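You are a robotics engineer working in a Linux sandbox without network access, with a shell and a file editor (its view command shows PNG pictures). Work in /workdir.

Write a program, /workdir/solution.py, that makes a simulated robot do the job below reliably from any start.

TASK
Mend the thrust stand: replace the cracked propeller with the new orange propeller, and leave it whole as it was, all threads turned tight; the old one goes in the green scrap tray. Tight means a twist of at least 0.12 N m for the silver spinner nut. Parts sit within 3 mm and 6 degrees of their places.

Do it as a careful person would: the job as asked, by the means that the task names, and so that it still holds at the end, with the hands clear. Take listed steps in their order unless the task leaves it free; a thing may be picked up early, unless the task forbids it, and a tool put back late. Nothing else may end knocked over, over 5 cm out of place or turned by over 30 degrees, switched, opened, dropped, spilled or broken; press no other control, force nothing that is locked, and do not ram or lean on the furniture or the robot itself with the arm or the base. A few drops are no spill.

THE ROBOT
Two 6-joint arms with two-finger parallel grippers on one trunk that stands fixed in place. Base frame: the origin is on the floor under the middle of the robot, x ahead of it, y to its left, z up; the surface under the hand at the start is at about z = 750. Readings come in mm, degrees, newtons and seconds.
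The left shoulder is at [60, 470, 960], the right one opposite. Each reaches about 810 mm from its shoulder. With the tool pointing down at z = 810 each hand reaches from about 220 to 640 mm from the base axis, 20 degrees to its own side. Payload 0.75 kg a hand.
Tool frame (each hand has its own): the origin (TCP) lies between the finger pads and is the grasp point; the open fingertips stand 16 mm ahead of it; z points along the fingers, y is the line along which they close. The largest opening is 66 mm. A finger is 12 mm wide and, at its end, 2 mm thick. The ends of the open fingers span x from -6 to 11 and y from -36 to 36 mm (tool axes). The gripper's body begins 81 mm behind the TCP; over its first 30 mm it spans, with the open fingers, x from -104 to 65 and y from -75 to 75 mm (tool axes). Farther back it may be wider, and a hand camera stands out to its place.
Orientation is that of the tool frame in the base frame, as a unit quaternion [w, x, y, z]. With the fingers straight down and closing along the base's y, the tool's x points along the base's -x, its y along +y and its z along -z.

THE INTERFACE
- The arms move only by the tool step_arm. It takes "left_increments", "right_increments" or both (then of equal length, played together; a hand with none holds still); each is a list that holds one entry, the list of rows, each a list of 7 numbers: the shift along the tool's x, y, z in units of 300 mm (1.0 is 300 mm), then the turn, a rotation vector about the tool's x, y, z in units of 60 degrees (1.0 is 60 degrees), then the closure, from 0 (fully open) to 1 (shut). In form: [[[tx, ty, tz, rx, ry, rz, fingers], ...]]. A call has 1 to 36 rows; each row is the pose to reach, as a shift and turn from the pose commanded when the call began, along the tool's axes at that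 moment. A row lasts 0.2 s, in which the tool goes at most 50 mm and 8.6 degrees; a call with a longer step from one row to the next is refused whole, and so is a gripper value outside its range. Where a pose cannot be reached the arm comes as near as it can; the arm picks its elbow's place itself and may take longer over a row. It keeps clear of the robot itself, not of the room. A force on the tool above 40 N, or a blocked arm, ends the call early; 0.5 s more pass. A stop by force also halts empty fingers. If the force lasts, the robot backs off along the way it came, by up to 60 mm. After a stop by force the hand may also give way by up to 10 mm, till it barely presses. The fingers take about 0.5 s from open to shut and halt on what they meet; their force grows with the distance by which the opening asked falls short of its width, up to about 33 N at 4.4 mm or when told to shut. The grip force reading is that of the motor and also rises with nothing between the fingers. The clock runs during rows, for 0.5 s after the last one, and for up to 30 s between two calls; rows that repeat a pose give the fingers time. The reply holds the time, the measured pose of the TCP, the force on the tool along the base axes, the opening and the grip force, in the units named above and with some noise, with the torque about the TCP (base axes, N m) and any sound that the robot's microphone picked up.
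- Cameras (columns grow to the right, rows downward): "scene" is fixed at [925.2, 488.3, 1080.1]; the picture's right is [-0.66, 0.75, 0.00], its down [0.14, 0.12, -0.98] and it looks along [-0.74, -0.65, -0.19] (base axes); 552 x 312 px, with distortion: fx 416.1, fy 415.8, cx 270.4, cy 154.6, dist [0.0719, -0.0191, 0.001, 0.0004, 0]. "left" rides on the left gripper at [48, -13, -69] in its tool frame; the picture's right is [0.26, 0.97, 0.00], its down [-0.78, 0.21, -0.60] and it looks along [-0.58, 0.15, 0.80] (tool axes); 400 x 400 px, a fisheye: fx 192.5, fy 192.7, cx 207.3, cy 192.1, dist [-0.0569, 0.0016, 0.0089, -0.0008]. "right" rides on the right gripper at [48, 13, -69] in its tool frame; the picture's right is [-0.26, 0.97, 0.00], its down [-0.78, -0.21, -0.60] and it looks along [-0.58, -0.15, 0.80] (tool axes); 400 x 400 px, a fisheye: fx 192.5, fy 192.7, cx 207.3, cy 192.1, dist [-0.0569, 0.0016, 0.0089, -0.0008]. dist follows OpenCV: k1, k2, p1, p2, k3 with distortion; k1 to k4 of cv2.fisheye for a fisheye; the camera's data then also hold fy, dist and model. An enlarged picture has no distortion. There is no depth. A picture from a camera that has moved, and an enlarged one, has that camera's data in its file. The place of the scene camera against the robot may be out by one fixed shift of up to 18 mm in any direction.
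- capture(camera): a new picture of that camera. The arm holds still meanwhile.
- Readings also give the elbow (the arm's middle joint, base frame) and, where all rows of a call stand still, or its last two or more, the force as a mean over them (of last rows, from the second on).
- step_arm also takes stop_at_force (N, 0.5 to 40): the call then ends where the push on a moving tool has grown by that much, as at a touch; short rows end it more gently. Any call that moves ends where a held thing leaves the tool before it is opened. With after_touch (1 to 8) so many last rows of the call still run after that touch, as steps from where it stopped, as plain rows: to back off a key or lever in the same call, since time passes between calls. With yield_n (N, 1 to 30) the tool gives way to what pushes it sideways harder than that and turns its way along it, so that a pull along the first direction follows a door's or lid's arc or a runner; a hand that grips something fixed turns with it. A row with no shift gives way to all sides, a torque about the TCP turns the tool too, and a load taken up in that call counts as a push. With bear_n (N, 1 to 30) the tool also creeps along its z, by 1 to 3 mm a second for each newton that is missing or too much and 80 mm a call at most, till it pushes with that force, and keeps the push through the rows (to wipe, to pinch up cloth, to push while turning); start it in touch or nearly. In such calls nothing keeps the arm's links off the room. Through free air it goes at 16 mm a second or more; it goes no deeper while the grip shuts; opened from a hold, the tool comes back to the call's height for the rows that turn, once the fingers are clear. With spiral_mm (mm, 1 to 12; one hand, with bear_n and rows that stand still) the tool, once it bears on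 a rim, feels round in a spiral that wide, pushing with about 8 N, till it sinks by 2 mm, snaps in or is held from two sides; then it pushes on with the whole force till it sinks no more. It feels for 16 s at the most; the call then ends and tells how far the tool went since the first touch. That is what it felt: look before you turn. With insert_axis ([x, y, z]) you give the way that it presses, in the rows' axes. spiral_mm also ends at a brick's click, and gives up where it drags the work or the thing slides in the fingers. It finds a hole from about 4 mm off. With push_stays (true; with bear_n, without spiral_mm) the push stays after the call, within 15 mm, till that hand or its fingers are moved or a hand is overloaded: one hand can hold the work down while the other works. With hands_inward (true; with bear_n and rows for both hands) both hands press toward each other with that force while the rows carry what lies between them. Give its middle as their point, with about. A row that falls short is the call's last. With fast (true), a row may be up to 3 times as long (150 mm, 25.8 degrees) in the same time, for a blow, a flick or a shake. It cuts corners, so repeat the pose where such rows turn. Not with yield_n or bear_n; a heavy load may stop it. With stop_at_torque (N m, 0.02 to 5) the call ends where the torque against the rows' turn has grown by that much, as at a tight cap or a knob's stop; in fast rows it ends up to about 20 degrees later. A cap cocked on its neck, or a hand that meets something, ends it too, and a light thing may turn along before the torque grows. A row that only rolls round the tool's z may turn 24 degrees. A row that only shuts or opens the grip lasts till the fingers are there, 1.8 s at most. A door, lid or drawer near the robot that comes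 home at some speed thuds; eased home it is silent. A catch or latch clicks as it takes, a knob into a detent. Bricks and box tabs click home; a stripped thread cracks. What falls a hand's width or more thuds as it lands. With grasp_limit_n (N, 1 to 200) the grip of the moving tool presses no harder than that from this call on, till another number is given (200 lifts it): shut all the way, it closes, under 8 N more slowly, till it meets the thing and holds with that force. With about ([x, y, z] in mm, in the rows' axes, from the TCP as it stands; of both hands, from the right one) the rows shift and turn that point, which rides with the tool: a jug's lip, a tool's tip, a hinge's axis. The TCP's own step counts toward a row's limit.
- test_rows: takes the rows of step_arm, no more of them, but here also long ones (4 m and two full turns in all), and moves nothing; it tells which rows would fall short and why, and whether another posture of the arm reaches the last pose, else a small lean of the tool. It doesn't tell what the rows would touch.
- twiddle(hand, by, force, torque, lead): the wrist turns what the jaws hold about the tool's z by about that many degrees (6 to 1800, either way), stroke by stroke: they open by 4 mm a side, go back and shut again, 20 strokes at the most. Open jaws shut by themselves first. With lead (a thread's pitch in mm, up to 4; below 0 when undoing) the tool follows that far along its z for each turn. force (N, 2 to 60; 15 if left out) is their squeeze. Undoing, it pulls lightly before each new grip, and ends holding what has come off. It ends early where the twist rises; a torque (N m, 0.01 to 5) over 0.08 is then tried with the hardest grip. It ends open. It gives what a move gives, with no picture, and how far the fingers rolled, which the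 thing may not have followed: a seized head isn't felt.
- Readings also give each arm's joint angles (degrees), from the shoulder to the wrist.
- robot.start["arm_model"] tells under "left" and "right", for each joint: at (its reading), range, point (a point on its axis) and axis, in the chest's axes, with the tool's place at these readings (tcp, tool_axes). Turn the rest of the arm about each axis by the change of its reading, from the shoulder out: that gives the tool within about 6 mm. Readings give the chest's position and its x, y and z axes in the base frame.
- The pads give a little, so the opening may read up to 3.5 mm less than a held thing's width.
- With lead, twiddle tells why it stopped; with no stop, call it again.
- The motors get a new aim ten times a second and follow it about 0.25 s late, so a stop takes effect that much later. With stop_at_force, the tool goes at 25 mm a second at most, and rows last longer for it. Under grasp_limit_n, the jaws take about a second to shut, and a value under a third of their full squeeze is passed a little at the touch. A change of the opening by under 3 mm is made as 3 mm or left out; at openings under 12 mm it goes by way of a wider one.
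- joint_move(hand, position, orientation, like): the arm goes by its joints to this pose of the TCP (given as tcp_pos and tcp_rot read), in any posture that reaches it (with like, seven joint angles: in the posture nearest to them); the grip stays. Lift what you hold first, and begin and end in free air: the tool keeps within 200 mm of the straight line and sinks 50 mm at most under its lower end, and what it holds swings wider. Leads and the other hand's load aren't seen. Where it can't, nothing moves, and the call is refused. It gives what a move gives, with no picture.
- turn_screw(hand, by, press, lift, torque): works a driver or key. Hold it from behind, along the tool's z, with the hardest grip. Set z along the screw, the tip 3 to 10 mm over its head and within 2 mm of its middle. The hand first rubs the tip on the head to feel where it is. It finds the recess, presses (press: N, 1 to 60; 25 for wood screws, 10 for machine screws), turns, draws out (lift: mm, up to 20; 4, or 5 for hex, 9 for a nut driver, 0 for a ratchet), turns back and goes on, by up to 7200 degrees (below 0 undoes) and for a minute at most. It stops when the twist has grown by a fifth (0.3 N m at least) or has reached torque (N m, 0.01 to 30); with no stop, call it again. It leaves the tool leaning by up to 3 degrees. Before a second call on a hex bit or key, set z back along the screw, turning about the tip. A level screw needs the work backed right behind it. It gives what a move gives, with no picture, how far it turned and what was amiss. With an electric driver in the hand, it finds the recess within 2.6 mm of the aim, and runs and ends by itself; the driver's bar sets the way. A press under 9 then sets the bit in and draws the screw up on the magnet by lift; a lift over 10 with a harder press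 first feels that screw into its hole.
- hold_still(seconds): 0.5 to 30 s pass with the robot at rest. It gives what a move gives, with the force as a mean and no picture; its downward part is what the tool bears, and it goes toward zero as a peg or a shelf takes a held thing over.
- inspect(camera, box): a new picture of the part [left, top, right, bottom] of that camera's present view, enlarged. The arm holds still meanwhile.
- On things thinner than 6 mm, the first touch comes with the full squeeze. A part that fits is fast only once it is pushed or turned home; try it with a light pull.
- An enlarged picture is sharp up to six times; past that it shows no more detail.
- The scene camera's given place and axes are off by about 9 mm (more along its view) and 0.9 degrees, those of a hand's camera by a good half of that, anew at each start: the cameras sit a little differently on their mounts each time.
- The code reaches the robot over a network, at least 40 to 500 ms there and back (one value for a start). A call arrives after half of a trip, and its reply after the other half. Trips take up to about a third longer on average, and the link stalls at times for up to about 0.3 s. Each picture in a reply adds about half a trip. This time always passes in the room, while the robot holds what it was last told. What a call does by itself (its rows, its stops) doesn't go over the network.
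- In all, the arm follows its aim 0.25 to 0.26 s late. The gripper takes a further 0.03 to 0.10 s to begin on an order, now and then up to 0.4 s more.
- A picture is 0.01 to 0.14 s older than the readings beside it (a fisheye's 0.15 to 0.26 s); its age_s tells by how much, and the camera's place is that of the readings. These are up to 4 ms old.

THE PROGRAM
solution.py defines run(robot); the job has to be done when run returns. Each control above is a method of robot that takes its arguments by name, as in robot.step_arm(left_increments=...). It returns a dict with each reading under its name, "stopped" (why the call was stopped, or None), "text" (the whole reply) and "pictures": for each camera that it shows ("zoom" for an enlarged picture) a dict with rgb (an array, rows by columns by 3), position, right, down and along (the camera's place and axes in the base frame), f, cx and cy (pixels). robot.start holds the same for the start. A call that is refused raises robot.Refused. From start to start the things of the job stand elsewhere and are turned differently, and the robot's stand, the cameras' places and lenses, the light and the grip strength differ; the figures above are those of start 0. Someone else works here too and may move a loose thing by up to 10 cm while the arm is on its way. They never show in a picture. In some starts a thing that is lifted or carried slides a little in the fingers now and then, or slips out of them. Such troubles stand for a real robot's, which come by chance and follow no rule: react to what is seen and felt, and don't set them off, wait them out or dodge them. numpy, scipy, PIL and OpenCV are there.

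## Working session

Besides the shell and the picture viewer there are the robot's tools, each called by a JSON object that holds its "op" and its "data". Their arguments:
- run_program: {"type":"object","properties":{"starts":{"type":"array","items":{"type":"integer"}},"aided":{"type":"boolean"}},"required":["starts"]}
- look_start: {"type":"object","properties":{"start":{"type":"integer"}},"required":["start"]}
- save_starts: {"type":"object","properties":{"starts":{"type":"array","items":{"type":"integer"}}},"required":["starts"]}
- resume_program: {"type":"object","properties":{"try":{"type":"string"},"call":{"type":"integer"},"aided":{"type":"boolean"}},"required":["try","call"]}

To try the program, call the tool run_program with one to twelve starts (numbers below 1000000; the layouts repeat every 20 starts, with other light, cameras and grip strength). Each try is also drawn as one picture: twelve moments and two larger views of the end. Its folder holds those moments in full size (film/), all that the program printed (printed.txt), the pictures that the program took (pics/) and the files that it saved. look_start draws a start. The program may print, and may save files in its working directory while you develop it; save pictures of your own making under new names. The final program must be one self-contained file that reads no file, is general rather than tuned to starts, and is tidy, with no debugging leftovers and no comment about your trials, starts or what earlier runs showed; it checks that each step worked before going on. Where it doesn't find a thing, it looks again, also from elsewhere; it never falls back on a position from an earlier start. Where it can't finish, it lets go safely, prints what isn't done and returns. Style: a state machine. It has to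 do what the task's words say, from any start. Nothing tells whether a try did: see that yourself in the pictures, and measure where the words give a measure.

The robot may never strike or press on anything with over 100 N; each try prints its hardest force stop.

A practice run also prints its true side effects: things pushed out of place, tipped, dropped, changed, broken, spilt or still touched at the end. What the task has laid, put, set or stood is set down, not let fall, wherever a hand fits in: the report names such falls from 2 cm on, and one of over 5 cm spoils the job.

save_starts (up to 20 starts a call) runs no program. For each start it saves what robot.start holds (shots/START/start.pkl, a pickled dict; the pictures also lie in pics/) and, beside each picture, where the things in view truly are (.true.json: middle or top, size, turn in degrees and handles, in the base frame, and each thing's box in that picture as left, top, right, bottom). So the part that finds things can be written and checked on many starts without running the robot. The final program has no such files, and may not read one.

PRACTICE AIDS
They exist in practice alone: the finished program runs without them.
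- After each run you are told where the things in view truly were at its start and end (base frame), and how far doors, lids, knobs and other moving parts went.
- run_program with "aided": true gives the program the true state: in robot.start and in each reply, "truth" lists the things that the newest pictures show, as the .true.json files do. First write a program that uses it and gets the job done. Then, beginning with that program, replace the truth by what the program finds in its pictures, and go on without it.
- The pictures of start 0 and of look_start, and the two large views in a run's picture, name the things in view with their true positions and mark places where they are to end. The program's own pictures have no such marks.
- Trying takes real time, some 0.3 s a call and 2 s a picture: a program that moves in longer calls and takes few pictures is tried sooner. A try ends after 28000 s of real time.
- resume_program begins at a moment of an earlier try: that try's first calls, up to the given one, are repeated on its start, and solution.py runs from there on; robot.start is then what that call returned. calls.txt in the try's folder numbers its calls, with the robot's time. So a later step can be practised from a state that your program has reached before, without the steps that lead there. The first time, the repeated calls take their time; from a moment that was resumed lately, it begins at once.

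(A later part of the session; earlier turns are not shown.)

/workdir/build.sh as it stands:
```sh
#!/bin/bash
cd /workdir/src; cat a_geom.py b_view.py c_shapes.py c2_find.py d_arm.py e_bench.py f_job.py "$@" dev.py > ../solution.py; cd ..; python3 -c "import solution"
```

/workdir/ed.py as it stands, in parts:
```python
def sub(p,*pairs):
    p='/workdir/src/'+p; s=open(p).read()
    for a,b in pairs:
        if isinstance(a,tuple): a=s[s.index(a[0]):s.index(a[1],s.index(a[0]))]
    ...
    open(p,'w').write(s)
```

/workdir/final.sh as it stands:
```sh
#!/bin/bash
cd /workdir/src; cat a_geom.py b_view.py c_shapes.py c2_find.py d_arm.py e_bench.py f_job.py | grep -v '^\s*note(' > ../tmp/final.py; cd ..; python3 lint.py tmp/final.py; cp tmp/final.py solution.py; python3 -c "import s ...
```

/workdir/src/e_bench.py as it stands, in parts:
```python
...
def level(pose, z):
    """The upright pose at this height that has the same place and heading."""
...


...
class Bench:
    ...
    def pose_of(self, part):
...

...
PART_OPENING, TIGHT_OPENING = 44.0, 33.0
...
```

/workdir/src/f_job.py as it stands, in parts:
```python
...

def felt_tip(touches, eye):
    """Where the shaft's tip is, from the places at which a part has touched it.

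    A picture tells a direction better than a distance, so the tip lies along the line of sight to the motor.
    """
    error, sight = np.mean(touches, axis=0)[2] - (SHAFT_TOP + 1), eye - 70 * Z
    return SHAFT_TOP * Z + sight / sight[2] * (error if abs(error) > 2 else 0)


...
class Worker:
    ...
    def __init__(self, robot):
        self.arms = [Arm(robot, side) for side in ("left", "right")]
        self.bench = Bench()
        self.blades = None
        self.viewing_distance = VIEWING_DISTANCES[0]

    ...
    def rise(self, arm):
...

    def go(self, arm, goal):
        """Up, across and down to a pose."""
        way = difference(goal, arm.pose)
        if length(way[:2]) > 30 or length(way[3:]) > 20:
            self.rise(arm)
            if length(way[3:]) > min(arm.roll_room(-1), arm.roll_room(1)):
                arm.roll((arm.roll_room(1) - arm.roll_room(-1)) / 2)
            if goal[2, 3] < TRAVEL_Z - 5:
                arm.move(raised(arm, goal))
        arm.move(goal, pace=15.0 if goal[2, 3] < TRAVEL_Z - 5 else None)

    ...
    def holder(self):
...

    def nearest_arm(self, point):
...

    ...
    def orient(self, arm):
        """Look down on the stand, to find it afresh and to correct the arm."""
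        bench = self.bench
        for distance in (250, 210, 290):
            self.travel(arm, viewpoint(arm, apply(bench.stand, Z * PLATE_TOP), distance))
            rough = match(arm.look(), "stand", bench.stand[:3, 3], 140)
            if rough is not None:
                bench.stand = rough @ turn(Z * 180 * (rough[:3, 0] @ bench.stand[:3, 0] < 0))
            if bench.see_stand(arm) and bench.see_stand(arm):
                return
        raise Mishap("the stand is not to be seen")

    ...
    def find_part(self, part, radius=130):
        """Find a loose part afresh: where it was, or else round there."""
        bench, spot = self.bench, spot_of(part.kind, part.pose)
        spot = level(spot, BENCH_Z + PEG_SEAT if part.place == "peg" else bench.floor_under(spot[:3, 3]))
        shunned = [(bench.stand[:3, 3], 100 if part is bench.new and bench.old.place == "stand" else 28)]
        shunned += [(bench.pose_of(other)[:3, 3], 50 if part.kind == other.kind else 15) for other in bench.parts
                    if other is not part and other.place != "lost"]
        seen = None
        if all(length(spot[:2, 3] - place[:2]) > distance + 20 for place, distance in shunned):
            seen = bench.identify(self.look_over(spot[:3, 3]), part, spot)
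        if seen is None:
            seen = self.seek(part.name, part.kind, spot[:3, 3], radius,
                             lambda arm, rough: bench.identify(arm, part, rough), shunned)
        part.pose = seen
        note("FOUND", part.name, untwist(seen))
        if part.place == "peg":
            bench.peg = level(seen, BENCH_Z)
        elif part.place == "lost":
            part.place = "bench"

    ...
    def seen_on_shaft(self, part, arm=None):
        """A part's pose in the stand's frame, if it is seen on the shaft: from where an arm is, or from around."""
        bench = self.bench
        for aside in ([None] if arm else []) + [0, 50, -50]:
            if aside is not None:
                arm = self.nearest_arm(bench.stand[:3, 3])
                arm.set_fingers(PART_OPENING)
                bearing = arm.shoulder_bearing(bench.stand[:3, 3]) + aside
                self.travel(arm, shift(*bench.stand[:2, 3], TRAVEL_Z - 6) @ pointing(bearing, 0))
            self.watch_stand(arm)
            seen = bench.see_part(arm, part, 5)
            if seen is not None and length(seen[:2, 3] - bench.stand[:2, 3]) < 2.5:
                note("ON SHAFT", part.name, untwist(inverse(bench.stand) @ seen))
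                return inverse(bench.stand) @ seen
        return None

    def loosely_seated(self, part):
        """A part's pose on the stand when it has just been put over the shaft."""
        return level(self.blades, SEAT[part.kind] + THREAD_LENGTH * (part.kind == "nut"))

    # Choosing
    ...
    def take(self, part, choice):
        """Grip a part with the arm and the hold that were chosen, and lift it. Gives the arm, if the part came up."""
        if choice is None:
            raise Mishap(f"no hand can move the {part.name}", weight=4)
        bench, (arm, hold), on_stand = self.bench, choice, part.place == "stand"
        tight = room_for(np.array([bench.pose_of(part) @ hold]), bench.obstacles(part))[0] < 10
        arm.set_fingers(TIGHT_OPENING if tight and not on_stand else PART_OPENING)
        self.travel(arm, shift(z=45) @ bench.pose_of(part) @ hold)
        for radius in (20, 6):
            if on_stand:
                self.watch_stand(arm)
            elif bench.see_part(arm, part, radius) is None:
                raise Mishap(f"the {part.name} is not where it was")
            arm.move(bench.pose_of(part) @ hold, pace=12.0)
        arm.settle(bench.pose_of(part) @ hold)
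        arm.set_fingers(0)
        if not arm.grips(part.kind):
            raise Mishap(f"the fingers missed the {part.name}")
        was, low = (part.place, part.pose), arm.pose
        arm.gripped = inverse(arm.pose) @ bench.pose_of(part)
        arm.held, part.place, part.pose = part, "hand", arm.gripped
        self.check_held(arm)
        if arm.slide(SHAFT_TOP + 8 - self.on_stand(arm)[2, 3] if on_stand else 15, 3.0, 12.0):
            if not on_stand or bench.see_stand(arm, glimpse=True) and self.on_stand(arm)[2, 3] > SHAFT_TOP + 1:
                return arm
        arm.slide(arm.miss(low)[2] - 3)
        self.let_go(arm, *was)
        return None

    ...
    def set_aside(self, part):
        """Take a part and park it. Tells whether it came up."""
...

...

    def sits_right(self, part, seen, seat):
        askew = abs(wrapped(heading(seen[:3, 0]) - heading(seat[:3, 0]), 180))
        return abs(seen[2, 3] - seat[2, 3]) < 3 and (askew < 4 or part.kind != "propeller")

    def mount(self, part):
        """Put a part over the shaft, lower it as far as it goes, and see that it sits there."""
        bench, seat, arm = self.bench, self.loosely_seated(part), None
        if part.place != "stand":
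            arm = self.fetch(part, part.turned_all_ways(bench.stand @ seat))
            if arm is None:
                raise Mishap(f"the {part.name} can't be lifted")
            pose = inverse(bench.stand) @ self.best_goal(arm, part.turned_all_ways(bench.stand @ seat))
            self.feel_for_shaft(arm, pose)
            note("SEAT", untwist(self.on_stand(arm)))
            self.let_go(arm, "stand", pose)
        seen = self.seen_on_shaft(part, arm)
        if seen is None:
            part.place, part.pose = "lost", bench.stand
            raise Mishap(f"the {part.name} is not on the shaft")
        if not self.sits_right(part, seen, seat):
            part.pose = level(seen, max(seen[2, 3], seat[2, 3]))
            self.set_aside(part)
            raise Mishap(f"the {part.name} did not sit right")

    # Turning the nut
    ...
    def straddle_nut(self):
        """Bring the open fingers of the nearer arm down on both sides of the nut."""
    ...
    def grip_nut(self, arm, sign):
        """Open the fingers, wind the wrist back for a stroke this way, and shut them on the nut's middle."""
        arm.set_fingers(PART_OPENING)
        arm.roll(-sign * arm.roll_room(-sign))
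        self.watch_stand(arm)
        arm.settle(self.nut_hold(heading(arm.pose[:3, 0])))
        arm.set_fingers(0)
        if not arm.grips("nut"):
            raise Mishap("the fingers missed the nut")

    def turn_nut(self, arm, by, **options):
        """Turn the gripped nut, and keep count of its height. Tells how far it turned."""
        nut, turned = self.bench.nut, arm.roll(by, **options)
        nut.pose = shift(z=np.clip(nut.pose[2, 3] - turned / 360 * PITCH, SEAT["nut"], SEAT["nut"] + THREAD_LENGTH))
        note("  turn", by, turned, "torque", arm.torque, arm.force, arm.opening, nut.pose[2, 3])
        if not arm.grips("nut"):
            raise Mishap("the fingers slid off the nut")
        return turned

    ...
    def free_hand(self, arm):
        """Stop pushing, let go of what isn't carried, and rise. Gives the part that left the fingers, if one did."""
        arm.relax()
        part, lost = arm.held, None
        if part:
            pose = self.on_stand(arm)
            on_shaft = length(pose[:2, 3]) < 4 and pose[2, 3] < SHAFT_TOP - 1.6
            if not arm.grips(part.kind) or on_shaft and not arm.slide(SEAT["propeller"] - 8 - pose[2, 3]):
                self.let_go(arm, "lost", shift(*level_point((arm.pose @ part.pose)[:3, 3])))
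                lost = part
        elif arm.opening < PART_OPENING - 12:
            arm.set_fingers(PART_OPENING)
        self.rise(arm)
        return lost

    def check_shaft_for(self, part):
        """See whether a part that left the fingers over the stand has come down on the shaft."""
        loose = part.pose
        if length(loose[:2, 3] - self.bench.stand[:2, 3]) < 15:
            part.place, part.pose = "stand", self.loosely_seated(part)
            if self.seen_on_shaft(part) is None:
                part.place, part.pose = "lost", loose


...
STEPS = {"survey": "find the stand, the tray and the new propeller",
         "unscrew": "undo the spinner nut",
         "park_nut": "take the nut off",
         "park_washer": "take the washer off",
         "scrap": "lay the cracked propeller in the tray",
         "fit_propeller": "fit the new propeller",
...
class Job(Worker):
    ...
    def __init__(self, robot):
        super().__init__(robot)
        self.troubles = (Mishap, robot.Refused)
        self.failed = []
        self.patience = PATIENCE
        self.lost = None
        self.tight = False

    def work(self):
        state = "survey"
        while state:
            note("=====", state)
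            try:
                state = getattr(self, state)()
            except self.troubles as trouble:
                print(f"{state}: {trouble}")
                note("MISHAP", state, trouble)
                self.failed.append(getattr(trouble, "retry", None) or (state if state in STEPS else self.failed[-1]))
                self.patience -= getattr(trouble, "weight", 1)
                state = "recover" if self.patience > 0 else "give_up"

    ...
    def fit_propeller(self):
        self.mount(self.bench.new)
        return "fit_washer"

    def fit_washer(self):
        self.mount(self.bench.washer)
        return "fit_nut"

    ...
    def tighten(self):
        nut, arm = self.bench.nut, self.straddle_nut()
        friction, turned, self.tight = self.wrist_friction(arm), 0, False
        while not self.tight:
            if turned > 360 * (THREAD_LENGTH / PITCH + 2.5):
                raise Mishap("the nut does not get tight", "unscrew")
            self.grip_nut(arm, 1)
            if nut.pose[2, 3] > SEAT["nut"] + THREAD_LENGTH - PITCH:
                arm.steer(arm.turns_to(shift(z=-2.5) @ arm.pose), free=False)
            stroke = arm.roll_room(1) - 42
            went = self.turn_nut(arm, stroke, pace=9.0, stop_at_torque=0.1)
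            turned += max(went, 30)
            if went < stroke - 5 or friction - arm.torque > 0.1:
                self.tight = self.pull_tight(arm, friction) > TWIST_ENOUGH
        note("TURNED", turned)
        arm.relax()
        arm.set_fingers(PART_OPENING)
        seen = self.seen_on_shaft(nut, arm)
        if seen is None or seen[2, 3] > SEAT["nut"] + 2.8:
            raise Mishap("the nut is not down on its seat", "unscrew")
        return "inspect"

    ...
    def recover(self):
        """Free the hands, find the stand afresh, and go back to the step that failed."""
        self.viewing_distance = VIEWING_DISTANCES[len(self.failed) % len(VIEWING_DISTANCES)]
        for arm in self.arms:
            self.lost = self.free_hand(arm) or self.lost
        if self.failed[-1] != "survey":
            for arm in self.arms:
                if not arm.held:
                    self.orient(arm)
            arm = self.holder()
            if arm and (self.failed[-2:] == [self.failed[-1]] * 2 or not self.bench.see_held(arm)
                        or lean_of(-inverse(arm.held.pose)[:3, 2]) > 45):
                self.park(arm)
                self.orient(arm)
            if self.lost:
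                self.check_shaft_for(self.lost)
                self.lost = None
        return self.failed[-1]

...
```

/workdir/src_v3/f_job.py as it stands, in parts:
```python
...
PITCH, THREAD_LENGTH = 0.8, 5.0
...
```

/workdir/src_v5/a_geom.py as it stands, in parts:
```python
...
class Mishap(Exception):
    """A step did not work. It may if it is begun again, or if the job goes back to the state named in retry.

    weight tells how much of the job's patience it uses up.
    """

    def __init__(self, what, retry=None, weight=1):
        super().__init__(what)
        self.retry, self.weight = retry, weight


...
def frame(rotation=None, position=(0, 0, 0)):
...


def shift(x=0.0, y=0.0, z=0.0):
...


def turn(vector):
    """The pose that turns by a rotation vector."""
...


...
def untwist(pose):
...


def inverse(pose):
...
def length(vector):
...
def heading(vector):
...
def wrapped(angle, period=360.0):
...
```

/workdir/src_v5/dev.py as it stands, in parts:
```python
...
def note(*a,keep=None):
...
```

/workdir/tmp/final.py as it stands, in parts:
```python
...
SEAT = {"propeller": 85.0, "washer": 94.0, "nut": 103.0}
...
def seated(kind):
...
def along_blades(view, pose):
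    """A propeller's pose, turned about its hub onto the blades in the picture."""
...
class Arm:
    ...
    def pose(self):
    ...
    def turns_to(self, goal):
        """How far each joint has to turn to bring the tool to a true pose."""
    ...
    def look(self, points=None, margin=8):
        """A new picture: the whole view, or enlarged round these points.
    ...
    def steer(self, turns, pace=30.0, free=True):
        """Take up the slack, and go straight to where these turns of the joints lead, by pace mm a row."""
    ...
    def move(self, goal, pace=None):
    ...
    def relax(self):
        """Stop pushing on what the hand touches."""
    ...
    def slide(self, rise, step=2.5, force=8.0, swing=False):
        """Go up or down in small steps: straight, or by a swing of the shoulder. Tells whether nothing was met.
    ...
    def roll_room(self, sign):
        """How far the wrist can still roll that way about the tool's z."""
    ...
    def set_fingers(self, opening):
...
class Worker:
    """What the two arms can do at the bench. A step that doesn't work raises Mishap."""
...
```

```bash
cd /workdir; rm -rf src_v6; cp -r src src_v6; cat ed.py; python3 - <<'E'
from ed import sub
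sub('a_geom.py',
('''    weight tells how much of the job's patience it uses up.
    """

    def __init__(self, what, retry=None, weight=1):
        super().__init__(what)
        self.retry, self.weight = retry, weight
''','''    weight tells how much of the job's patience it uses up; doubtful is a part that may no longer be in its place.
    """

    def __init__(self, what, retry=None, weight=1, doubtful=None):
        super().__init__(what)
        self.retry, self.weight, self.doubtful = retry, weight, doubtful
'''))
sub('f_job.py',
('''            raise Mishap(f"the fingers missed the {part.name}")
''','''            raise Mishap(f"the fingers missed the {part.name}", doubtful=part)
'''),
('''    def sits_right(self, part, seen, seat):
        askew = abs(wrapped(heading(seen[:3, 0]) - heading(seat[:3, 0]), 180))
        return abs(seen[2, 3] - seat[2, 3]) < 3 and (askew < 4 or part.kind != "propeller")

''',''),
('''        if not self.sits_right(part, seen, seat):
            part.pose = level(seen, max(seen[2, 3], seat[2, 3]))
            self.set_aside(part)
            raise Mishap(f"the {part.name} did not sit right")
''','''        if abs(seen[2, 3] - seat[2, 3]) > 3:
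            part.pose = level(seen, max(seen[2, 3], seat[2, 3]))
            self.set_aside(part)
            raise Mishap(f"the {part.name} did not go down to its seat")
'''),
('''    def loosely_seated(self, part):
        """A part's pose on the stand when it has just been put over the shaft."""
        return level(self.blades, SEAT[part.kind] + THREAD_LENGTH * (part.kind == "nut"))
''','''    def see_blades(self, part):
        """Look down on a propeller on the stand. Gives the heading of its blades in the stand's frame."""
        bench = self.bench
        arm = self.nearest_arm(bench.stand[:3, 3])
        self.orient(arm)
        yaw = heading((inverse(bench.stand) @ along_blades(arm.look(), bench.pose_of(part)))[:3, 0])
        note("BLADES", yaw)
        part.pose = seated("propeller") @ turn(Z * yaw)
        return yaw

    def askew(self):
        """How far the new propeller is turned from how the old one sat."""
        return abs(wrapped(self.see_blades(self.bench.new) - self.blades_yaw, 180))

    def loosely_seated(self, part):
        """A part's pose on the stand when it has just been put over the shaft."""
        return shift(z=SEAT[part.kind] + THREAD_LENGTH * (part.kind == "nut")) @ turn(Z * self.blades_yaw)
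'''),
('''        self.blades = None
''','''        self.blades_yaw = None
'''),
('''        """Open the fingers, wind the wrist back for a stroke this way, and shut them on the nut's middle."""
''','''        """Open the fingers, wind the wrist back for a stroke this way, and shut them on the nut's middle.

        At the top of the thread the hand bears down a little, so that the nut stays on it.
        """
        nut = self.bench.nut
'''),
('''            raise Mishap("the fingers missed the nut")
''','''            raise Mishap("the fingers missed the nut", doubtful=nut)
        if nut.pose[2, 3] > SEAT["nut"] + THREAD_LENGTH - 1.5 * PITCH:
            arm.steer(arm.turns_to(shift(z=-2.5) @ arm.pose), free=False)
'''),
('''            raise Mishap("the fingers slid off the nut")
''','''            raise Mishap("the fingers slid off the nut", doubtful=nut)
'''),
('''        """See whether a part that left the fingers over the stand has come down on the shaft."""
        loose = part.pose
        if length(loose[:2, 3] - self.bench.stand[:2, 3]) < 15:
            part.place, part.pose = "stand", self.loosely_seated(part)
            if self.seen_on_shaft(part) is None:
                part.place, part.pose = "lost", loose
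''','''        """See whether a part that was missed on the shaft, or that left the fingers over it, is there."""
        stand = self.bench.stand
        if part.place == "lost" and length(part.pose[:2, 3] - stand[:2, 3]) < 15:
            part.place, part.pose = "stand", self.loosely_seated(part)
        if part.place == "stand" and self.seen_on_shaft(part) is None:
            part.place, part.pose = "lost", stand
'''),
('''        self.troubles = (Mishap, robot.Refused)
''','''        self.troubles = (Mishap, robot.Refused, ValueError, cv2.error)
'''),
('''        self.lost = None
        self.tight = False
''','''        self.doubtful = None
        self.tight = False
'''),
('''                self.failed.append(getattr(trouble, "retry", None) or (state if state in STEPS else self.failed[-1]))
                self.patience -= getattr(trouble, "weight", 1)
''','''                note(_tb.format_exc() if not isinstance(trouble, Mishap) else "")
                mishap = trouble if isinstance(trouble, Mishap) else Mishap(trouble)
                self.failed.append(mishap.retry or (state if state in STEPS else self.failed[-1]))
                self.doubtful = mishap.doubtful or self.doubtful
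                self.patience -= mishap.weight
'''),
('''        arm = self.nearest_arm(bench.stand[:3, 3])
        self.orient(arm)
        bench.old.pose = self.blades = inverse(bench.stand) @ along_blades(arm.look(), bench.pose_of(bench.old))
        note("BLADES", untwist(self.blades))
        first = bench.stand
''','''        self.blades_yaw = squared_up(self.see_blades(bench.old))
        bench.old.pose = self.loosely_seated(bench.old)
        arm, first = self.nearest_arm(bench.stand[:3, 3]), bench.stand
'''),
('''        self.tight = False
        arm = self.straddle_nut()
        left = 360 * ((SEAT["nut"] + THREAD_LENGTH - self.bench.nut.pose[2, 3]) / PITCH + 0.5)
        while left > 5:
            self.grip_nut(arm, -1)
            left += self.turn_nut(arm, -min(left, arm.roll_room(-1)))
        arm.set_fingers(PART_OPENING)
        return "park_nut"
''','''        nut, self.tight = self.bench.nut, False
        if nut.place == "stand":
            arm = self.straddle_nut()
            left = 360 * ((SEAT["nut"] + THREAD_LENGTH - nut.pose[2, 3]) / PITCH + 0.5)
            while left > 5:
                self.grip_nut(arm, -1)
                left += self.turn_nut(arm, -min(left, arm.roll_room(-1)))
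            arm.set_fingers(PART_OPENING)
        return "park_nut"
'''),
('''        self.mount(self.bench.new)
        return "fit_washer"
''','''        self.mount(self.bench.new)
        if self.askew() > 3.5:
            self.set_aside(self.bench.new)
            raise Mishap("the new propeller sat askew")
        return "fit_washer"
'''),
('''        nut, arm = self.bench.nut, self.straddle_nut()
''','''        nut = self.bench.nut
        if nut.place != "stand":
            return "fit_nut"
        arm = self.straddle_nut()
'''),
('''            if nut.pose[2, 3] > SEAT["nut"] + THREAD_LENGTH - PITCH:
                arm.steer(arm.turns_to(shift(z=-2.5) @ arm.pose), free=False)
            stroke''','''            stroke'''),
('''        if seen is None or seen[2, 3] > SEAT["nut"] + 2.8:
''','''        if seen is None:
            raise Mishap("the nut is not seen on the shaft", doubtful=nut)
        if seen[2, 3] > SEAT["nut"] + 2.8:
'''),
('''        bench = self.bench
        arm = self.nearest_arm(bench.stand[:3, 3])
        self.orient(arm)
        blades = inverse(bench.stand) @ along_blades(arm.look(), bench.pose_of(bench.new))
        note("BLADES", untwist(blades))
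        if not self.sits_right(bench.new, blades, self.blades):
''','''        if self.askew() > 5:
'''),
('''            self.lost = self.free_hand(arm) or self.lost
''','''            self.doubtful = self.free_hand(arm) or self.doubtful
'''),
('''            if self.lost:
                self.check_shaft_for(self.lost)
                self.lost = None
''','''            if self.doubtful:
                self.check_shaft_for(self.doubtful)
                self.doubtful = None
'''),
('''def felt_tip(touches, eye):''','''def squared_up(yaw):
    """The heading of the plate's edge if blades lie nearly along it: the edge shows it better than a cracked blade."""
    off = wrapped(yaw, 90)
    return yaw - off if abs(off) < 6 else yaw


def felt_tip(touches, eye):'''),
)
E
grep -n "def wrapped" -A4 src/a_geom.py; grep -n "self.blades\b" src/*.py; grep -n "def seated" -A4 src/*.py;  grep -n "def along_blades" -A32 src/*.py
```

```text
def sub(p,*pairs):
    p='/workdir/src/'+p; s=open(p).read()
    for a,b in pairs:
        if isinstance(a,tuple): a=s[s.index(a[0]):s.index(a[1],s.index(a[0]))]
        assert s.count(a)==1,(p,a,s.count(a)); s=s.replace(a,b)
    open(p,'w').write(s)
93:def wrapped(angle, period=360.0):
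94-    return (angle + period / 2) % period - period / 2
95-
96-
97-def lean_of(axis):
src/c_shapes.py:35:def seated(kind):
src/c_shapes.py-36-    return shift(z=SEAT[kind])
src/c_shapes.py-37-
src/c_shapes.py-38-
src/c_shapes.py-39-def finger_corners(opening, side, rise):
src/c2_find.py:106:def along_blades(view, pose):
src/c2_find.py-107-    """A propeller's pose, turned about its hub onto the blades in the picture."""
src/c2_find.py-108-    points = square(BLADE_SPAN, 1.0)
src/c2_find.py-109-    x, y = points[..., 0], points[..., 1]
src/c2_find.py-110-    for _ in range(3):
src/c2_find.py-111-        orange, seen = coloured(view, apply(pose, points + 4.5 * Z), orangeness)
src/c2_find.py-112-        weights = orange * (seen[:, ::-1] & (np.abs(x) > 25) & (np.abs(y) < 0.2 * np.abs(x) + 12))
src/c2_find.py-113-        pose = pose @ turn(Z * np.degrees((weights * x * y).sum() / max((weights * x * x).sum(), 1e5)))
src/c2_find.py-114-    return pose
src/c2_find.py-115-
src/c2_find.py-116-
src/c2_find.py-117-def clutter(view, point, radius=30):
src/c2_find.py-118-    """The sharpest change of colour, per mm, on the bench round a point."""
src/c2_find.py-119-    colours, seen = lay_flat(view, point + square(radius, 1.0))
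src/c2_find.py-120-    slopes = length(np.stack(np.gradient(colours, axis=(1, 2)), -1)).max(0)
src/c2_find.py-121-    seen = cv2.erode(seen.astype(np.uint8), np.ones((7, 7), np.uint8)) > 0
src/c2_find.py-122-    return np.percentile(slopes[seen], 99) if seen.mean() > 0.3 else 0.0
```

```bash
cd /workdir; python3 - <<'E'
from ed import sub
sub('f_job.py',
('''        """Stop pushing, let go of what isn't carried, and rise. Gives the part that left the fingers, if one did."""
        arm.relax()
        part, lost = arm.held, None
''','''        """Stop pushing, let go of what isn't carried, and rise."""
        arm.relax()
        part = arm.held
'''),
('''                lost = part
''',''),
('''        self.rise(arm)
        return lost
''','''        self.rise(arm)
'''),
('''            self.doubtful = self.free_hand(arm) or self.doubtful
''','''            self.free_hand(arm)
'''),
('''            if self.doubtful:
                self.check_shaft_for(self.doubtful)
                self.doubtful = None
''','''            for part in self.bench.parts:
                if not self.holder() and (part is self.doubtful or part.place == "lost"):
                    self.check_shaft_for(part)
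            self.doubtful = None
'''),
('''        if part.place == "lost" and length(part.pose[:2, 3] - stand[:2, 3]) < 15:
            part.place, part.pose = "stand", self.loosely_seated(part)
''','''        if part.place == "lost" and length(part.pose[:2, 3] - stand[:2, 3]) < 15:
            part.place, part.pose, self.doubtful = "stand", self.loosely_seated(part), part
'''),
)
E
grep -n "def check_shaft_for" -B3 -A12 src/f_job.py
```

```text
479-            arm.set_fingers(PART_OPENING)
480-        self.rise(arm)
481-
482:    def check_shaft_for(self, part):
483-        """See whether a part that was missed on the shaft, or that left the fingers over it, is there."""
484-        stand = self.bench.stand
485-        if part.place == "lost" and length(part.pose[:2, 3] - stand[:2, 3]) < 15:
486-            part.place, part.pose, self.doubtful = "stand", self.loosely_seated(part), part
487-        if part.place == "stand" and self.seen_on_shaft(part) is None:
488-            part.place, part.pose = "lost", stand
489-
490-
491-# ---------------------------------------------------------------- the job
492-
493-STEPS = {"survey": "find the stand, the tray and the new propeller",
494-         "unscrew": "undo the spinner nut",
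```

```bash
cd /workdir; python3 - <<'E'
from ed import sub
sub('f_job.py',
('''        stand = self.bench.stand
        if part.place == "lost" and length(part.pose[:2, 3] - stand[:2, 3]) < 15:
            part.place, part.pose, self.doubtful = "stand", self.loosely_seated(part), part
        if part.place == "stand" and self.seen_on_shaft(part) is None:
            part.place, part.pose = "lost", stand
''','''        stand, seen = self.bench.stand, None
        if part.place == "lost" and length(part.pose[:2, 3] - stand[:2, 3]) < 15:
            part.place, part.pose = "stand", self.loosely_seated(part)
        if part.place == "stand":
            try:
                seen = self.seen_on_shaft(part)
            finally:
                if seen is None:
                    part.place, part.pose = "lost", stand
'''),
)
E
./build.sh
```

```text
(no output)
```

{"op": "run_program", "data": {"starts": [100,111,107], "aided": true}}

```text
start 100: the program ran to its end; ended at 795 s after 592 calls; force stops 0; side effects: none; picture: runs/033_start100/film.png
truly, at the start (base frame, mm): new orange propeller middle [374.0, 177.0, 772.0], turned -27.0 degrees; blue thrust washer middle [425.0, 30.0, 848.0], turned -90.0 degrees; silver spinner nut middle [425.0, 30.0, 867.0], turned -90.0 degrees; cracked propeller middle [425.0, 30.0, 839.0], turned -90.0 degrees; green scrap tray top [427.0, -176.0, 754.0], turned -104.0 degrees; propeller peg middle [374.0, 177.0, 763.0], turned -117.0 degrees; roll stick middle [395.0, 402.0, 816.0], turned to -0.0 degrees (shut -25.0, open 25.0); thrust stand middle [425.0, 30.0, 806.0], turned -90.0 degrees; transmitter power button middle [395.0, 450.0, 792.0], slid to -0.0 (shut 0.0, open 2.0); green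 scrap tray middle [427.0, -176.0, 761.0], turned -104.0 degrees; radio transmitter middle [417.0, 450.0, 771.0], turned -90.0 degrees; throttle stick middle [383.0, 498.0, 813.0], turned to -25.0 degrees (shut -25.0, open 25.0); arming switch middle [450.0, 519.0, 806.0], turned to -25.0 degrees (shut -25.0, open 25.0); red propeller nut middle [686.0, -179.0, 947.0], turned -90.0 degrees; motor bell middle [686.0, -179.0, 925.0], turned to 0.0 degrees (shut 0.0, open 360.0)
truly, at the end (base frame, mm): new orange propeller middle [423.0, 30.0, 839.0], turned -92.0 degrees; blue thrust washer middle [423.0, 30.0, 848.0], turned -131.0 degrees; silver spinner nut middle [423.0, 30.0, 867.0], turned 153.0 degrees; cracked propeller middle [430.0, -171.0, 758.0], turned 169.0 degrees; green scrap tray top [427.0, -176.0, 754.0], turned -104.0 degrees; radio transmitter middle [417.0, 450.0, 771.0], turned -90.0 degrees; propeller peg middle [373.0, 178.0, 763.0], turned -117.0 degrees; green scrap tray middle [427.0, -176.0, 761.0], turned -104.0 degrees; red propeller nut middle [686.0, -520.0, 947.0], turned -90.0 degrees; motor bell middle [686.0, -520.0, 925.0], turned to 0.0 degrees (shut 0.0, open 360.0); thrust stand middle [423.0, 30.0, 806.0], turned -92.0 degrees; red propeller nut middle [686.0, -179.0, 947.0], turned -90.0 degrees; spare radio receiver middle [670.0, -494.0, 763.0], turned -63.0 degrees; motor bell middle [686.0, -179.0, 925.0], turned to 0.0 degrees (shut 0.0, open 360.0)
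truly, parts that move: roll stick turns from -25 (shut) to 25 (open) degrees: -0 at the start, -0 to -0 on the way, -0 at the end; transmitter power button slides from 0 (shut) to 2 (open) mm: -0 at the start, -0 to -0 on the way, -0 at the end; throttle stick turns from -25 (shut) to 25 (open) degrees: -25 at the start, -25 to -25 on the way, -25 at the end; arming switch turns from -25 (shut) to 25 (open) degrees: -25 at the start, -25 to -25 on the way, -25 at the end; motor bell turns from 0 (shut) to 360 (open) degrees: 0 at the start, 0 to 0 on the way, 0 at the end; pliers handle turns from 0 (shut) to 35 (open) degrees: -0 at the start, -0 to -0 on the way, -0 at the end; scale pan slides from -1 (shut) to 4 (open) mm: 0.1 at the start, 0.1 to 0.1 on the way, 0.1 at the end; motor bell turns from 0 (shut) to 360 (open) degrees: 0 at the start, 0 to 0 on the way, 0 at the end

start 111: the program ran to its end; ended at 812 s after 561 calls; force stops 0; side effects: none; picture: runs/033_start111/film.png
truly, at the start (base frame, mm): new orange propeller middle [321.0, 109.0, 772.0], turned 5.0 degrees; blue thrust washer middle [375.0, -20.0, 848.0], turned -90.0 degrees; silver spinner nut middle [375.0, -20.0, 867.0], turned -90.0 degrees; cracked propeller middle [375.0, -20.0, 839.0], turned -90.0 degrees; green scrap tray top [439.0, -200.0, 754.0], turned -97.0 degrees; propeller peg middle [321.0, 109.0, 763.0], turned -85.0 degrees; thrust stand middle [375.0, -20.0, 806.0], turned -90.0 degrees; red propeller nut middle [636.0, -229.0, 947.0], turned -90.0 degrees; green scrap tray middle [439.0, -200.0, 761.0], turned -97.0 degrees; motor bell middle [636.0, -229.0, 925.0], turned to 0.0 degrees (shut 0.0, open 360.0); roll stick middle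 [345.0, 352.0, 816.0], turned to -0.0 degrees (shut -25.0, open 25.0); transmitter power button middle [345.0, 400.0, 792.0], slid to -0.0 (shut 0.0, open 2.0); radio transmitter middle [367.0, 400.0, 771.0], turned -90.0 degrees; long-nose pliers middle [645.0, -255.0, 759.0], turned -85.0 degrees; throttle stick middle [333.0, 448.0, 813.0], turned to -25.0 degrees (shut -25.0, open 25.0); pliers handle middle [662.0, -239.0, 759.0], turned to -0.0 degrees (shut 0.0, open 35.0)
truly, at the end (base frame, mm): new orange propeller middle [375.0, -21.0, 839.0], turned -90.0 degrees; blue thrust washer middle [375.0, -20.0, 848.0], turned -90.0 degrees; silver spinner nut middle [375.0, -20.0, 867.0], turned 162.0 degrees; cracked propeller middle [438.0, -206.0, 758.0], turned 173.0 degrees; green scrap tray top [440.0, -204.0, 754.0], turned -97.0 degrees; roll stick middle [345.0, 352.0, 816.0], turned to -0.0 degrees (shut -25.0, open 25.0); throttle stick middle [333.0, 448.0, 813.0], turned to -25.0 degrees (shut -25.0, open 25.0); radio transmitter middle [367.0, 400.0, 771.0], turned -90.0 degrees; green scrap tray middle [440.0, -204.0, 761.0], turned -97.0 degrees; propeller peg middle [322.0, 108.0, 763.0], turned -85.0 degrees; red propeller nut middle [636.0, -229.0, 947.0], turned -90.0 degrees; motor bell middle [636.0, -229.0, 925.0], turned to 0.0 degrees (shut 0.0, open 360.0); bench scale middle [600.0, 470.0, 761.0], turned -90.0 degrees; red propeller nut middle [636.0, -570.0, 947.0], turned -90.0 degrees; motor bell middle [636.0, -570.0, 925.0], turned to 0.0 degrees (shut 0.0, open 360.0); scale pan middle [624.0, 470.0, 778.0], slid to 0.1 (shut -1.0, open 4.0)
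truly, parts that move: motor bell turns from 0 (shut) to 360 (open) degrees: 0 at the start, 0 to 0 on the way, 0 at the end; roll stick turns from -25 (shut) to 25 (open) degrees: -0 at the start, -0 to -0 on the way, -0 at the end; transmitter power button slides from 0 (shut) to 2 (open) mm: -0 at the start, -0 to -0 on the way, -0 at the end; throttle stick turns from -25 (shut) to 25 (open) degrees: -25 at the start, -25 to -25 on the way, -25 at the end; pliers handle turns from 0 (shut) to 35 (open) degrees: -0 at the start, -0 to -0 on the way, -0 at the end; arming switch turns from -25 (shut) to 25 (open) degrees: -25 at the start, -25 to -25 on the way, -25 at the end; motor bell turns from 0 (shut) to 360 (open) degrees: 0 at the start, 0 to 0 on the way, 0 at the end; motor bell turns from 0 (shut) to 360 (open) degrees: 0 at the start, 0 to 0 on the way, 0 at the end

start 107: the program ran to its end; ended at 835 s after 595 calls; force stops 0; side effects: none; picture: runs/033_start107/film.png
truly, at the start (base frame, mm): new orange propeller middle [327.0, 176.0, 772.0], turned 24.0 degrees; blue thrust washer middle [325.0, 30.0, 848.0], turned -90.0 degrees; silver spinner nut middle [325.0, 30.0, 867.0], turned -90.0 degrees; cracked propeller middle [325.0, 30.0, 839.0], turned -90.0 degrees; green scrap tray top [346.0, -190.0, 754.0], turned -89.0 degrees; propeller peg middle [327.0, 176.0, 763.0], turned -66.0 degrees; green scrap tray middle [346.0, -190.0, 761.0], turned -89.0 degrees; thrust stand middle [325.0, 30.0, 806.0], turned -90.0 degrees; red propeller nut middle [586.0, -179.0, 947.0], turned -90.0 degrees; roll stick middle [295.0, 402.0, 816.0], turned to -0.0 degrees (shut -25.0, open 25.0); motor bell middle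 [586.0, -179.0, 925.0], turned to 0.0 degrees (shut 0.0, open 360.0); transmitter power button middle [295.0, 450.0, 792.0], slid to -0.0 (shut 0.0, open 2.0); radio transmitter middle [317.0, 450.0, 771.0], turned -90.0 degrees; throttle stick middle [283.0, 498.0, 813.0], turned to -25.0 degrees (shut -25.0, open 25.0)
truly, at the end (base frame, mm): new orange propeller middle [325.0, 30.0, 839.0], turned -91.0 degrees; blue thrust washer middle [325.0, 31.0, 848.0], turned -132.0 degrees; silver spinner nut middle [325.0, 31.0, 867.0], turned 156.0 degrees; cracked propeller middle [343.0, -187.0, 758.0], turned -179.0 degrees; green scrap tray top [346.0, -190.0, 754.0], turned -89.0 degrees; roll stick middle [295.0, 402.0, 816.0], turned to -0.0 degrees (shut -25.0, open 25.0); radio transmitter middle [317.0, 450.0, 771.0], turned -90.0 degrees; green scrap tray middle [346.0, -190.0, 761.0], turned -89.0 degrees; propeller peg middle [325.0, 177.0, 763.0], turned -66.0 degrees; motor bell middle [586.0, -520.0, 925.0], turned to 0.0 degrees (shut 0.0, open 360.0); red propeller nut middle [586.0, -179.0, 947.0], turned -90.0 degrees; motor bell middle [586.0, -179.0, 925.0], turned to 0.0 degrees (shut 0.0, open 360.0); spare radio receiver middle [570.0, -494.0, 763.0], turned -63.0 degrees; five-wire signal lead middle [557.0, -556.0, 757.0], turned -90.0 degrees; thrust stand middle [325.0, 31.0, 806.0], turned -90.0 degrees; long-nose pliers middle [595.0, -205.0, 759.0], turned -85.0 degrees
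truly, parts that move: roll stick turns from -25 (shut) to 25 (open) degrees: -0 at the start, -0 to -0 on the way, -0 at the end; motor bell turns from 0 (shut) to 360 (open) degrees: 0 at the start, 0 to 0 on the way, 0 at the end; transmitter power button slides from 0 (shut) to 2 (open) mm: -0 at the start, -0 to -0 on the way, -0 at the end; throttle stick turns from -25 (shut) to 25 (open) degrees: -25 at the start, -25 to -25 on the way, -25 at the end; arming switch turns from -25 (shut) to 25 (open) degrees: -25 at the start, -25 to -25 on the way, -25 at the end; motor bell turns from 0 (shut) to 360 (open) degrees: 0 at the start, 0 to 0 on the way, 0 at the end; motor bell turns from 0 (shut) to 360 (open) degrees: 0 at the start, 0 to 0 on the way, 0 at the end; pliers handle turns from 0 (shut) to 35 (open) degrees: -0 at the start, -0 to -0 on the way, -0 at the end
scrap: the cracked propeller is not seen in the fingers
```

```bash
cd /workdir; for s in 100 111 107; do echo == $s; grep "BLADES\|MISHAP\|TWISTS\|TURNED" runs/033_start$s/notes.txt | cut -c1-200; done; sed -n '/===== unscrew/,/===== park_nut/p' runs/033_start100/notes.txt | grep "T#\|turn " | cut -c1-150; grep -n "MISHAP" -B25 runs/033_start107/notes.txt | cut -c1-170
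```

```text
== 100
BLADES 89.71
BLADES -90.24
TWISTS -0.07 [ 0.    0.    0.02  0.01  0.04  0.04  0.05  0.07  0.02  0.03  0.03  0.04  0.04 -0.01  0.04  0.05  0.03  0.07  0.03  0.06  0.03  0.04]
TWISTS -0.07 [0.   0.   0.17 0.2  0.2  0.25 0.22 0.23 0.24 0.38]
TURNED 2122.21
BLADES -90.34
== 111
BLADES -87.56
BLADES -89.16
TWISTS -0.09 [0.   0.   0.21 0.23 0.23 0.33]
TURNED 2171.90
BLADES -89.47
== 107
BLADES 89.03
MISHAP scrap the cracked propeller is not seen in the fingers
BLADES -91.74
TWISTS -0.07 [0.   0.   0.22 0.23 0.25 0.22 0.18 0.24 0.34]
TURNED 2154.51
BLADES -91.70
    T#60 nut:(425, 30, 868, -128, 0)
  turn -329.76 -329.05 torque 0.13 [-2.   2.2  0.3] 21.10 103.73
    T#64 nut:(425, 30, 868, -129, 0)
    T#65 nut:(425, 30, 869, -172, 0)
  turn -330.13 -329.80 torque 0.13 [-4.6  6.   0. ] 21.30 104.46
    T#72 nut:(425, 30, 869, 154, 0)
  turn -329.67 -329.19 torque 0.11 [-5.3  7.1  0. ] 22.60 105.20
    T#82 nut:(425, 30, 870, 125, 0)
  turn -329.94 -329.47 torque 0.14 [ 2.5 -3.1 -1.3] 22.70 105.93
    T#95 nut:(425, 30, 871, 96, 0)
  turn -329.51 -329.11 torque 0.14 [ 2.7 -3.6  0.9] 21.30 106.66
    T#104 nut:(425, 30, 872, 54, 0)
  turn -329.61 -329.32 torque 0.09 [-0.8  2.  -0.1] 21.30 107.39
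    T#116 nut:(425, 30, 872, 53, 0)
    T#118 nut:(425, 30, 872, 21, 1)
  turn -329.72 -329.33 torque 0.13 [-0.4 -0.1  3.9] 22.60 108.00
    T#119 nut:(425, 30, 872, 21, 0)
    T#129 nut:(425, 30, 872, 23, 0)
    T#131 nut:(425, 31, 872, 147, 2)
  turn -124.73 -124.29 torque 0.12 [-1.   1.9  2.3] 22.60 108.00
    T#132 nut:(425, 30, 872, 147, 0)
228-  slide 5.00 7.62 [ 1.74 -1.31] [-3.8  3.   1.8]
229-    T#193 washer:(435, 153, 759, -76, 0)
230-  slide 7.50 7.43 [ 0.54 -0.62] [ 1.9 -2.  -2.2]
231-    T#194 washer:(435, 153, 755, -76, 0)
232-  slide 10.00 11.00 [-0.1   0.09] [ 0.5 -1.   2.4]
233-  slide 12.50 12.01 [ 0.02 -0.22] [-0.2  0.3  5.1]
234-    T#196 washer:(436, 153, 754, -76, 0)
235-  slide 15.00 12.10 [-0.31  0.08] [-2.2  1.2 10.5]
236-  slide 17.50 12.08 [-0.45  0.22] [-4.7  3.8 11.4]
237-    T#198 washer:(436, 152, 755, -76, 0)
238-    T#199 washer:(436, 152, 754, -76, 0)
239-    #201 inspect left
240-fit_part washer 0.50 0.97 90 [ 0.19  0.23  0.45  0.19 -0.12  0.  ]
241-===== scrap
242-PLAN cracked propeller 83.31 ('right', 0, 180)
243-    #207 inspect right
244-see_stand right False 0.90 208 tilt [-0.17 -0.32] z 750.15 moved [ 1.37  0.09 -0.05]
245-    #209 inspect right
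246-see_stand right False 0.85 176 tilt [-0.04  0.07] z 749.90 moved [ 0.32 -0.06 -0.09]
247-  settle [ 0.02  0.75  1.29  0.34 -0.16  0.14] 0.51 -1.29
248-  settle [-0.2   0.34  0.27  0.26 -0.08  0.06] 0.36 -0.27
249-    T#212 old:(326, 31, 843, -90, 0)
250-    #213 inspect right
251-fit_part propeller 1.50 0.68 36 [ 0.46 -0.18  3.46 -0.28  0.18  0.  ]
252-fit_part propeller 12 0.68 36 [ 0.46 -0.18  3.46 -0.3   0.19  0.  ]
253:MISHAP scrap the cracked propeller is not seen in the fingers
```

```bash
cd /workdir; cat > src/x8.py <<'E'


# dev: the freed nut falls off the shaft
_turn=Worker.turn_nut
_DONE=[]
def _turn2(self,arm,by,**o):
    r=_turn(self,arm,by,**o)
    if -300<by<0 and not _DONE:
        _DONE.append(1)
        arm.slide(9,3.0,12.0)
        a=np.radians(self.bench.stand[1,3]*7+self.bench.stand[0,3])
        arm.move(shift(6*np.cos(a),6*np.sin(a),0)@arm.pose)
        note('DROP nut')
    return r
Worker.turn_nut=_turn2
E
./build.sh x8.py
```

```text
(no output)
```

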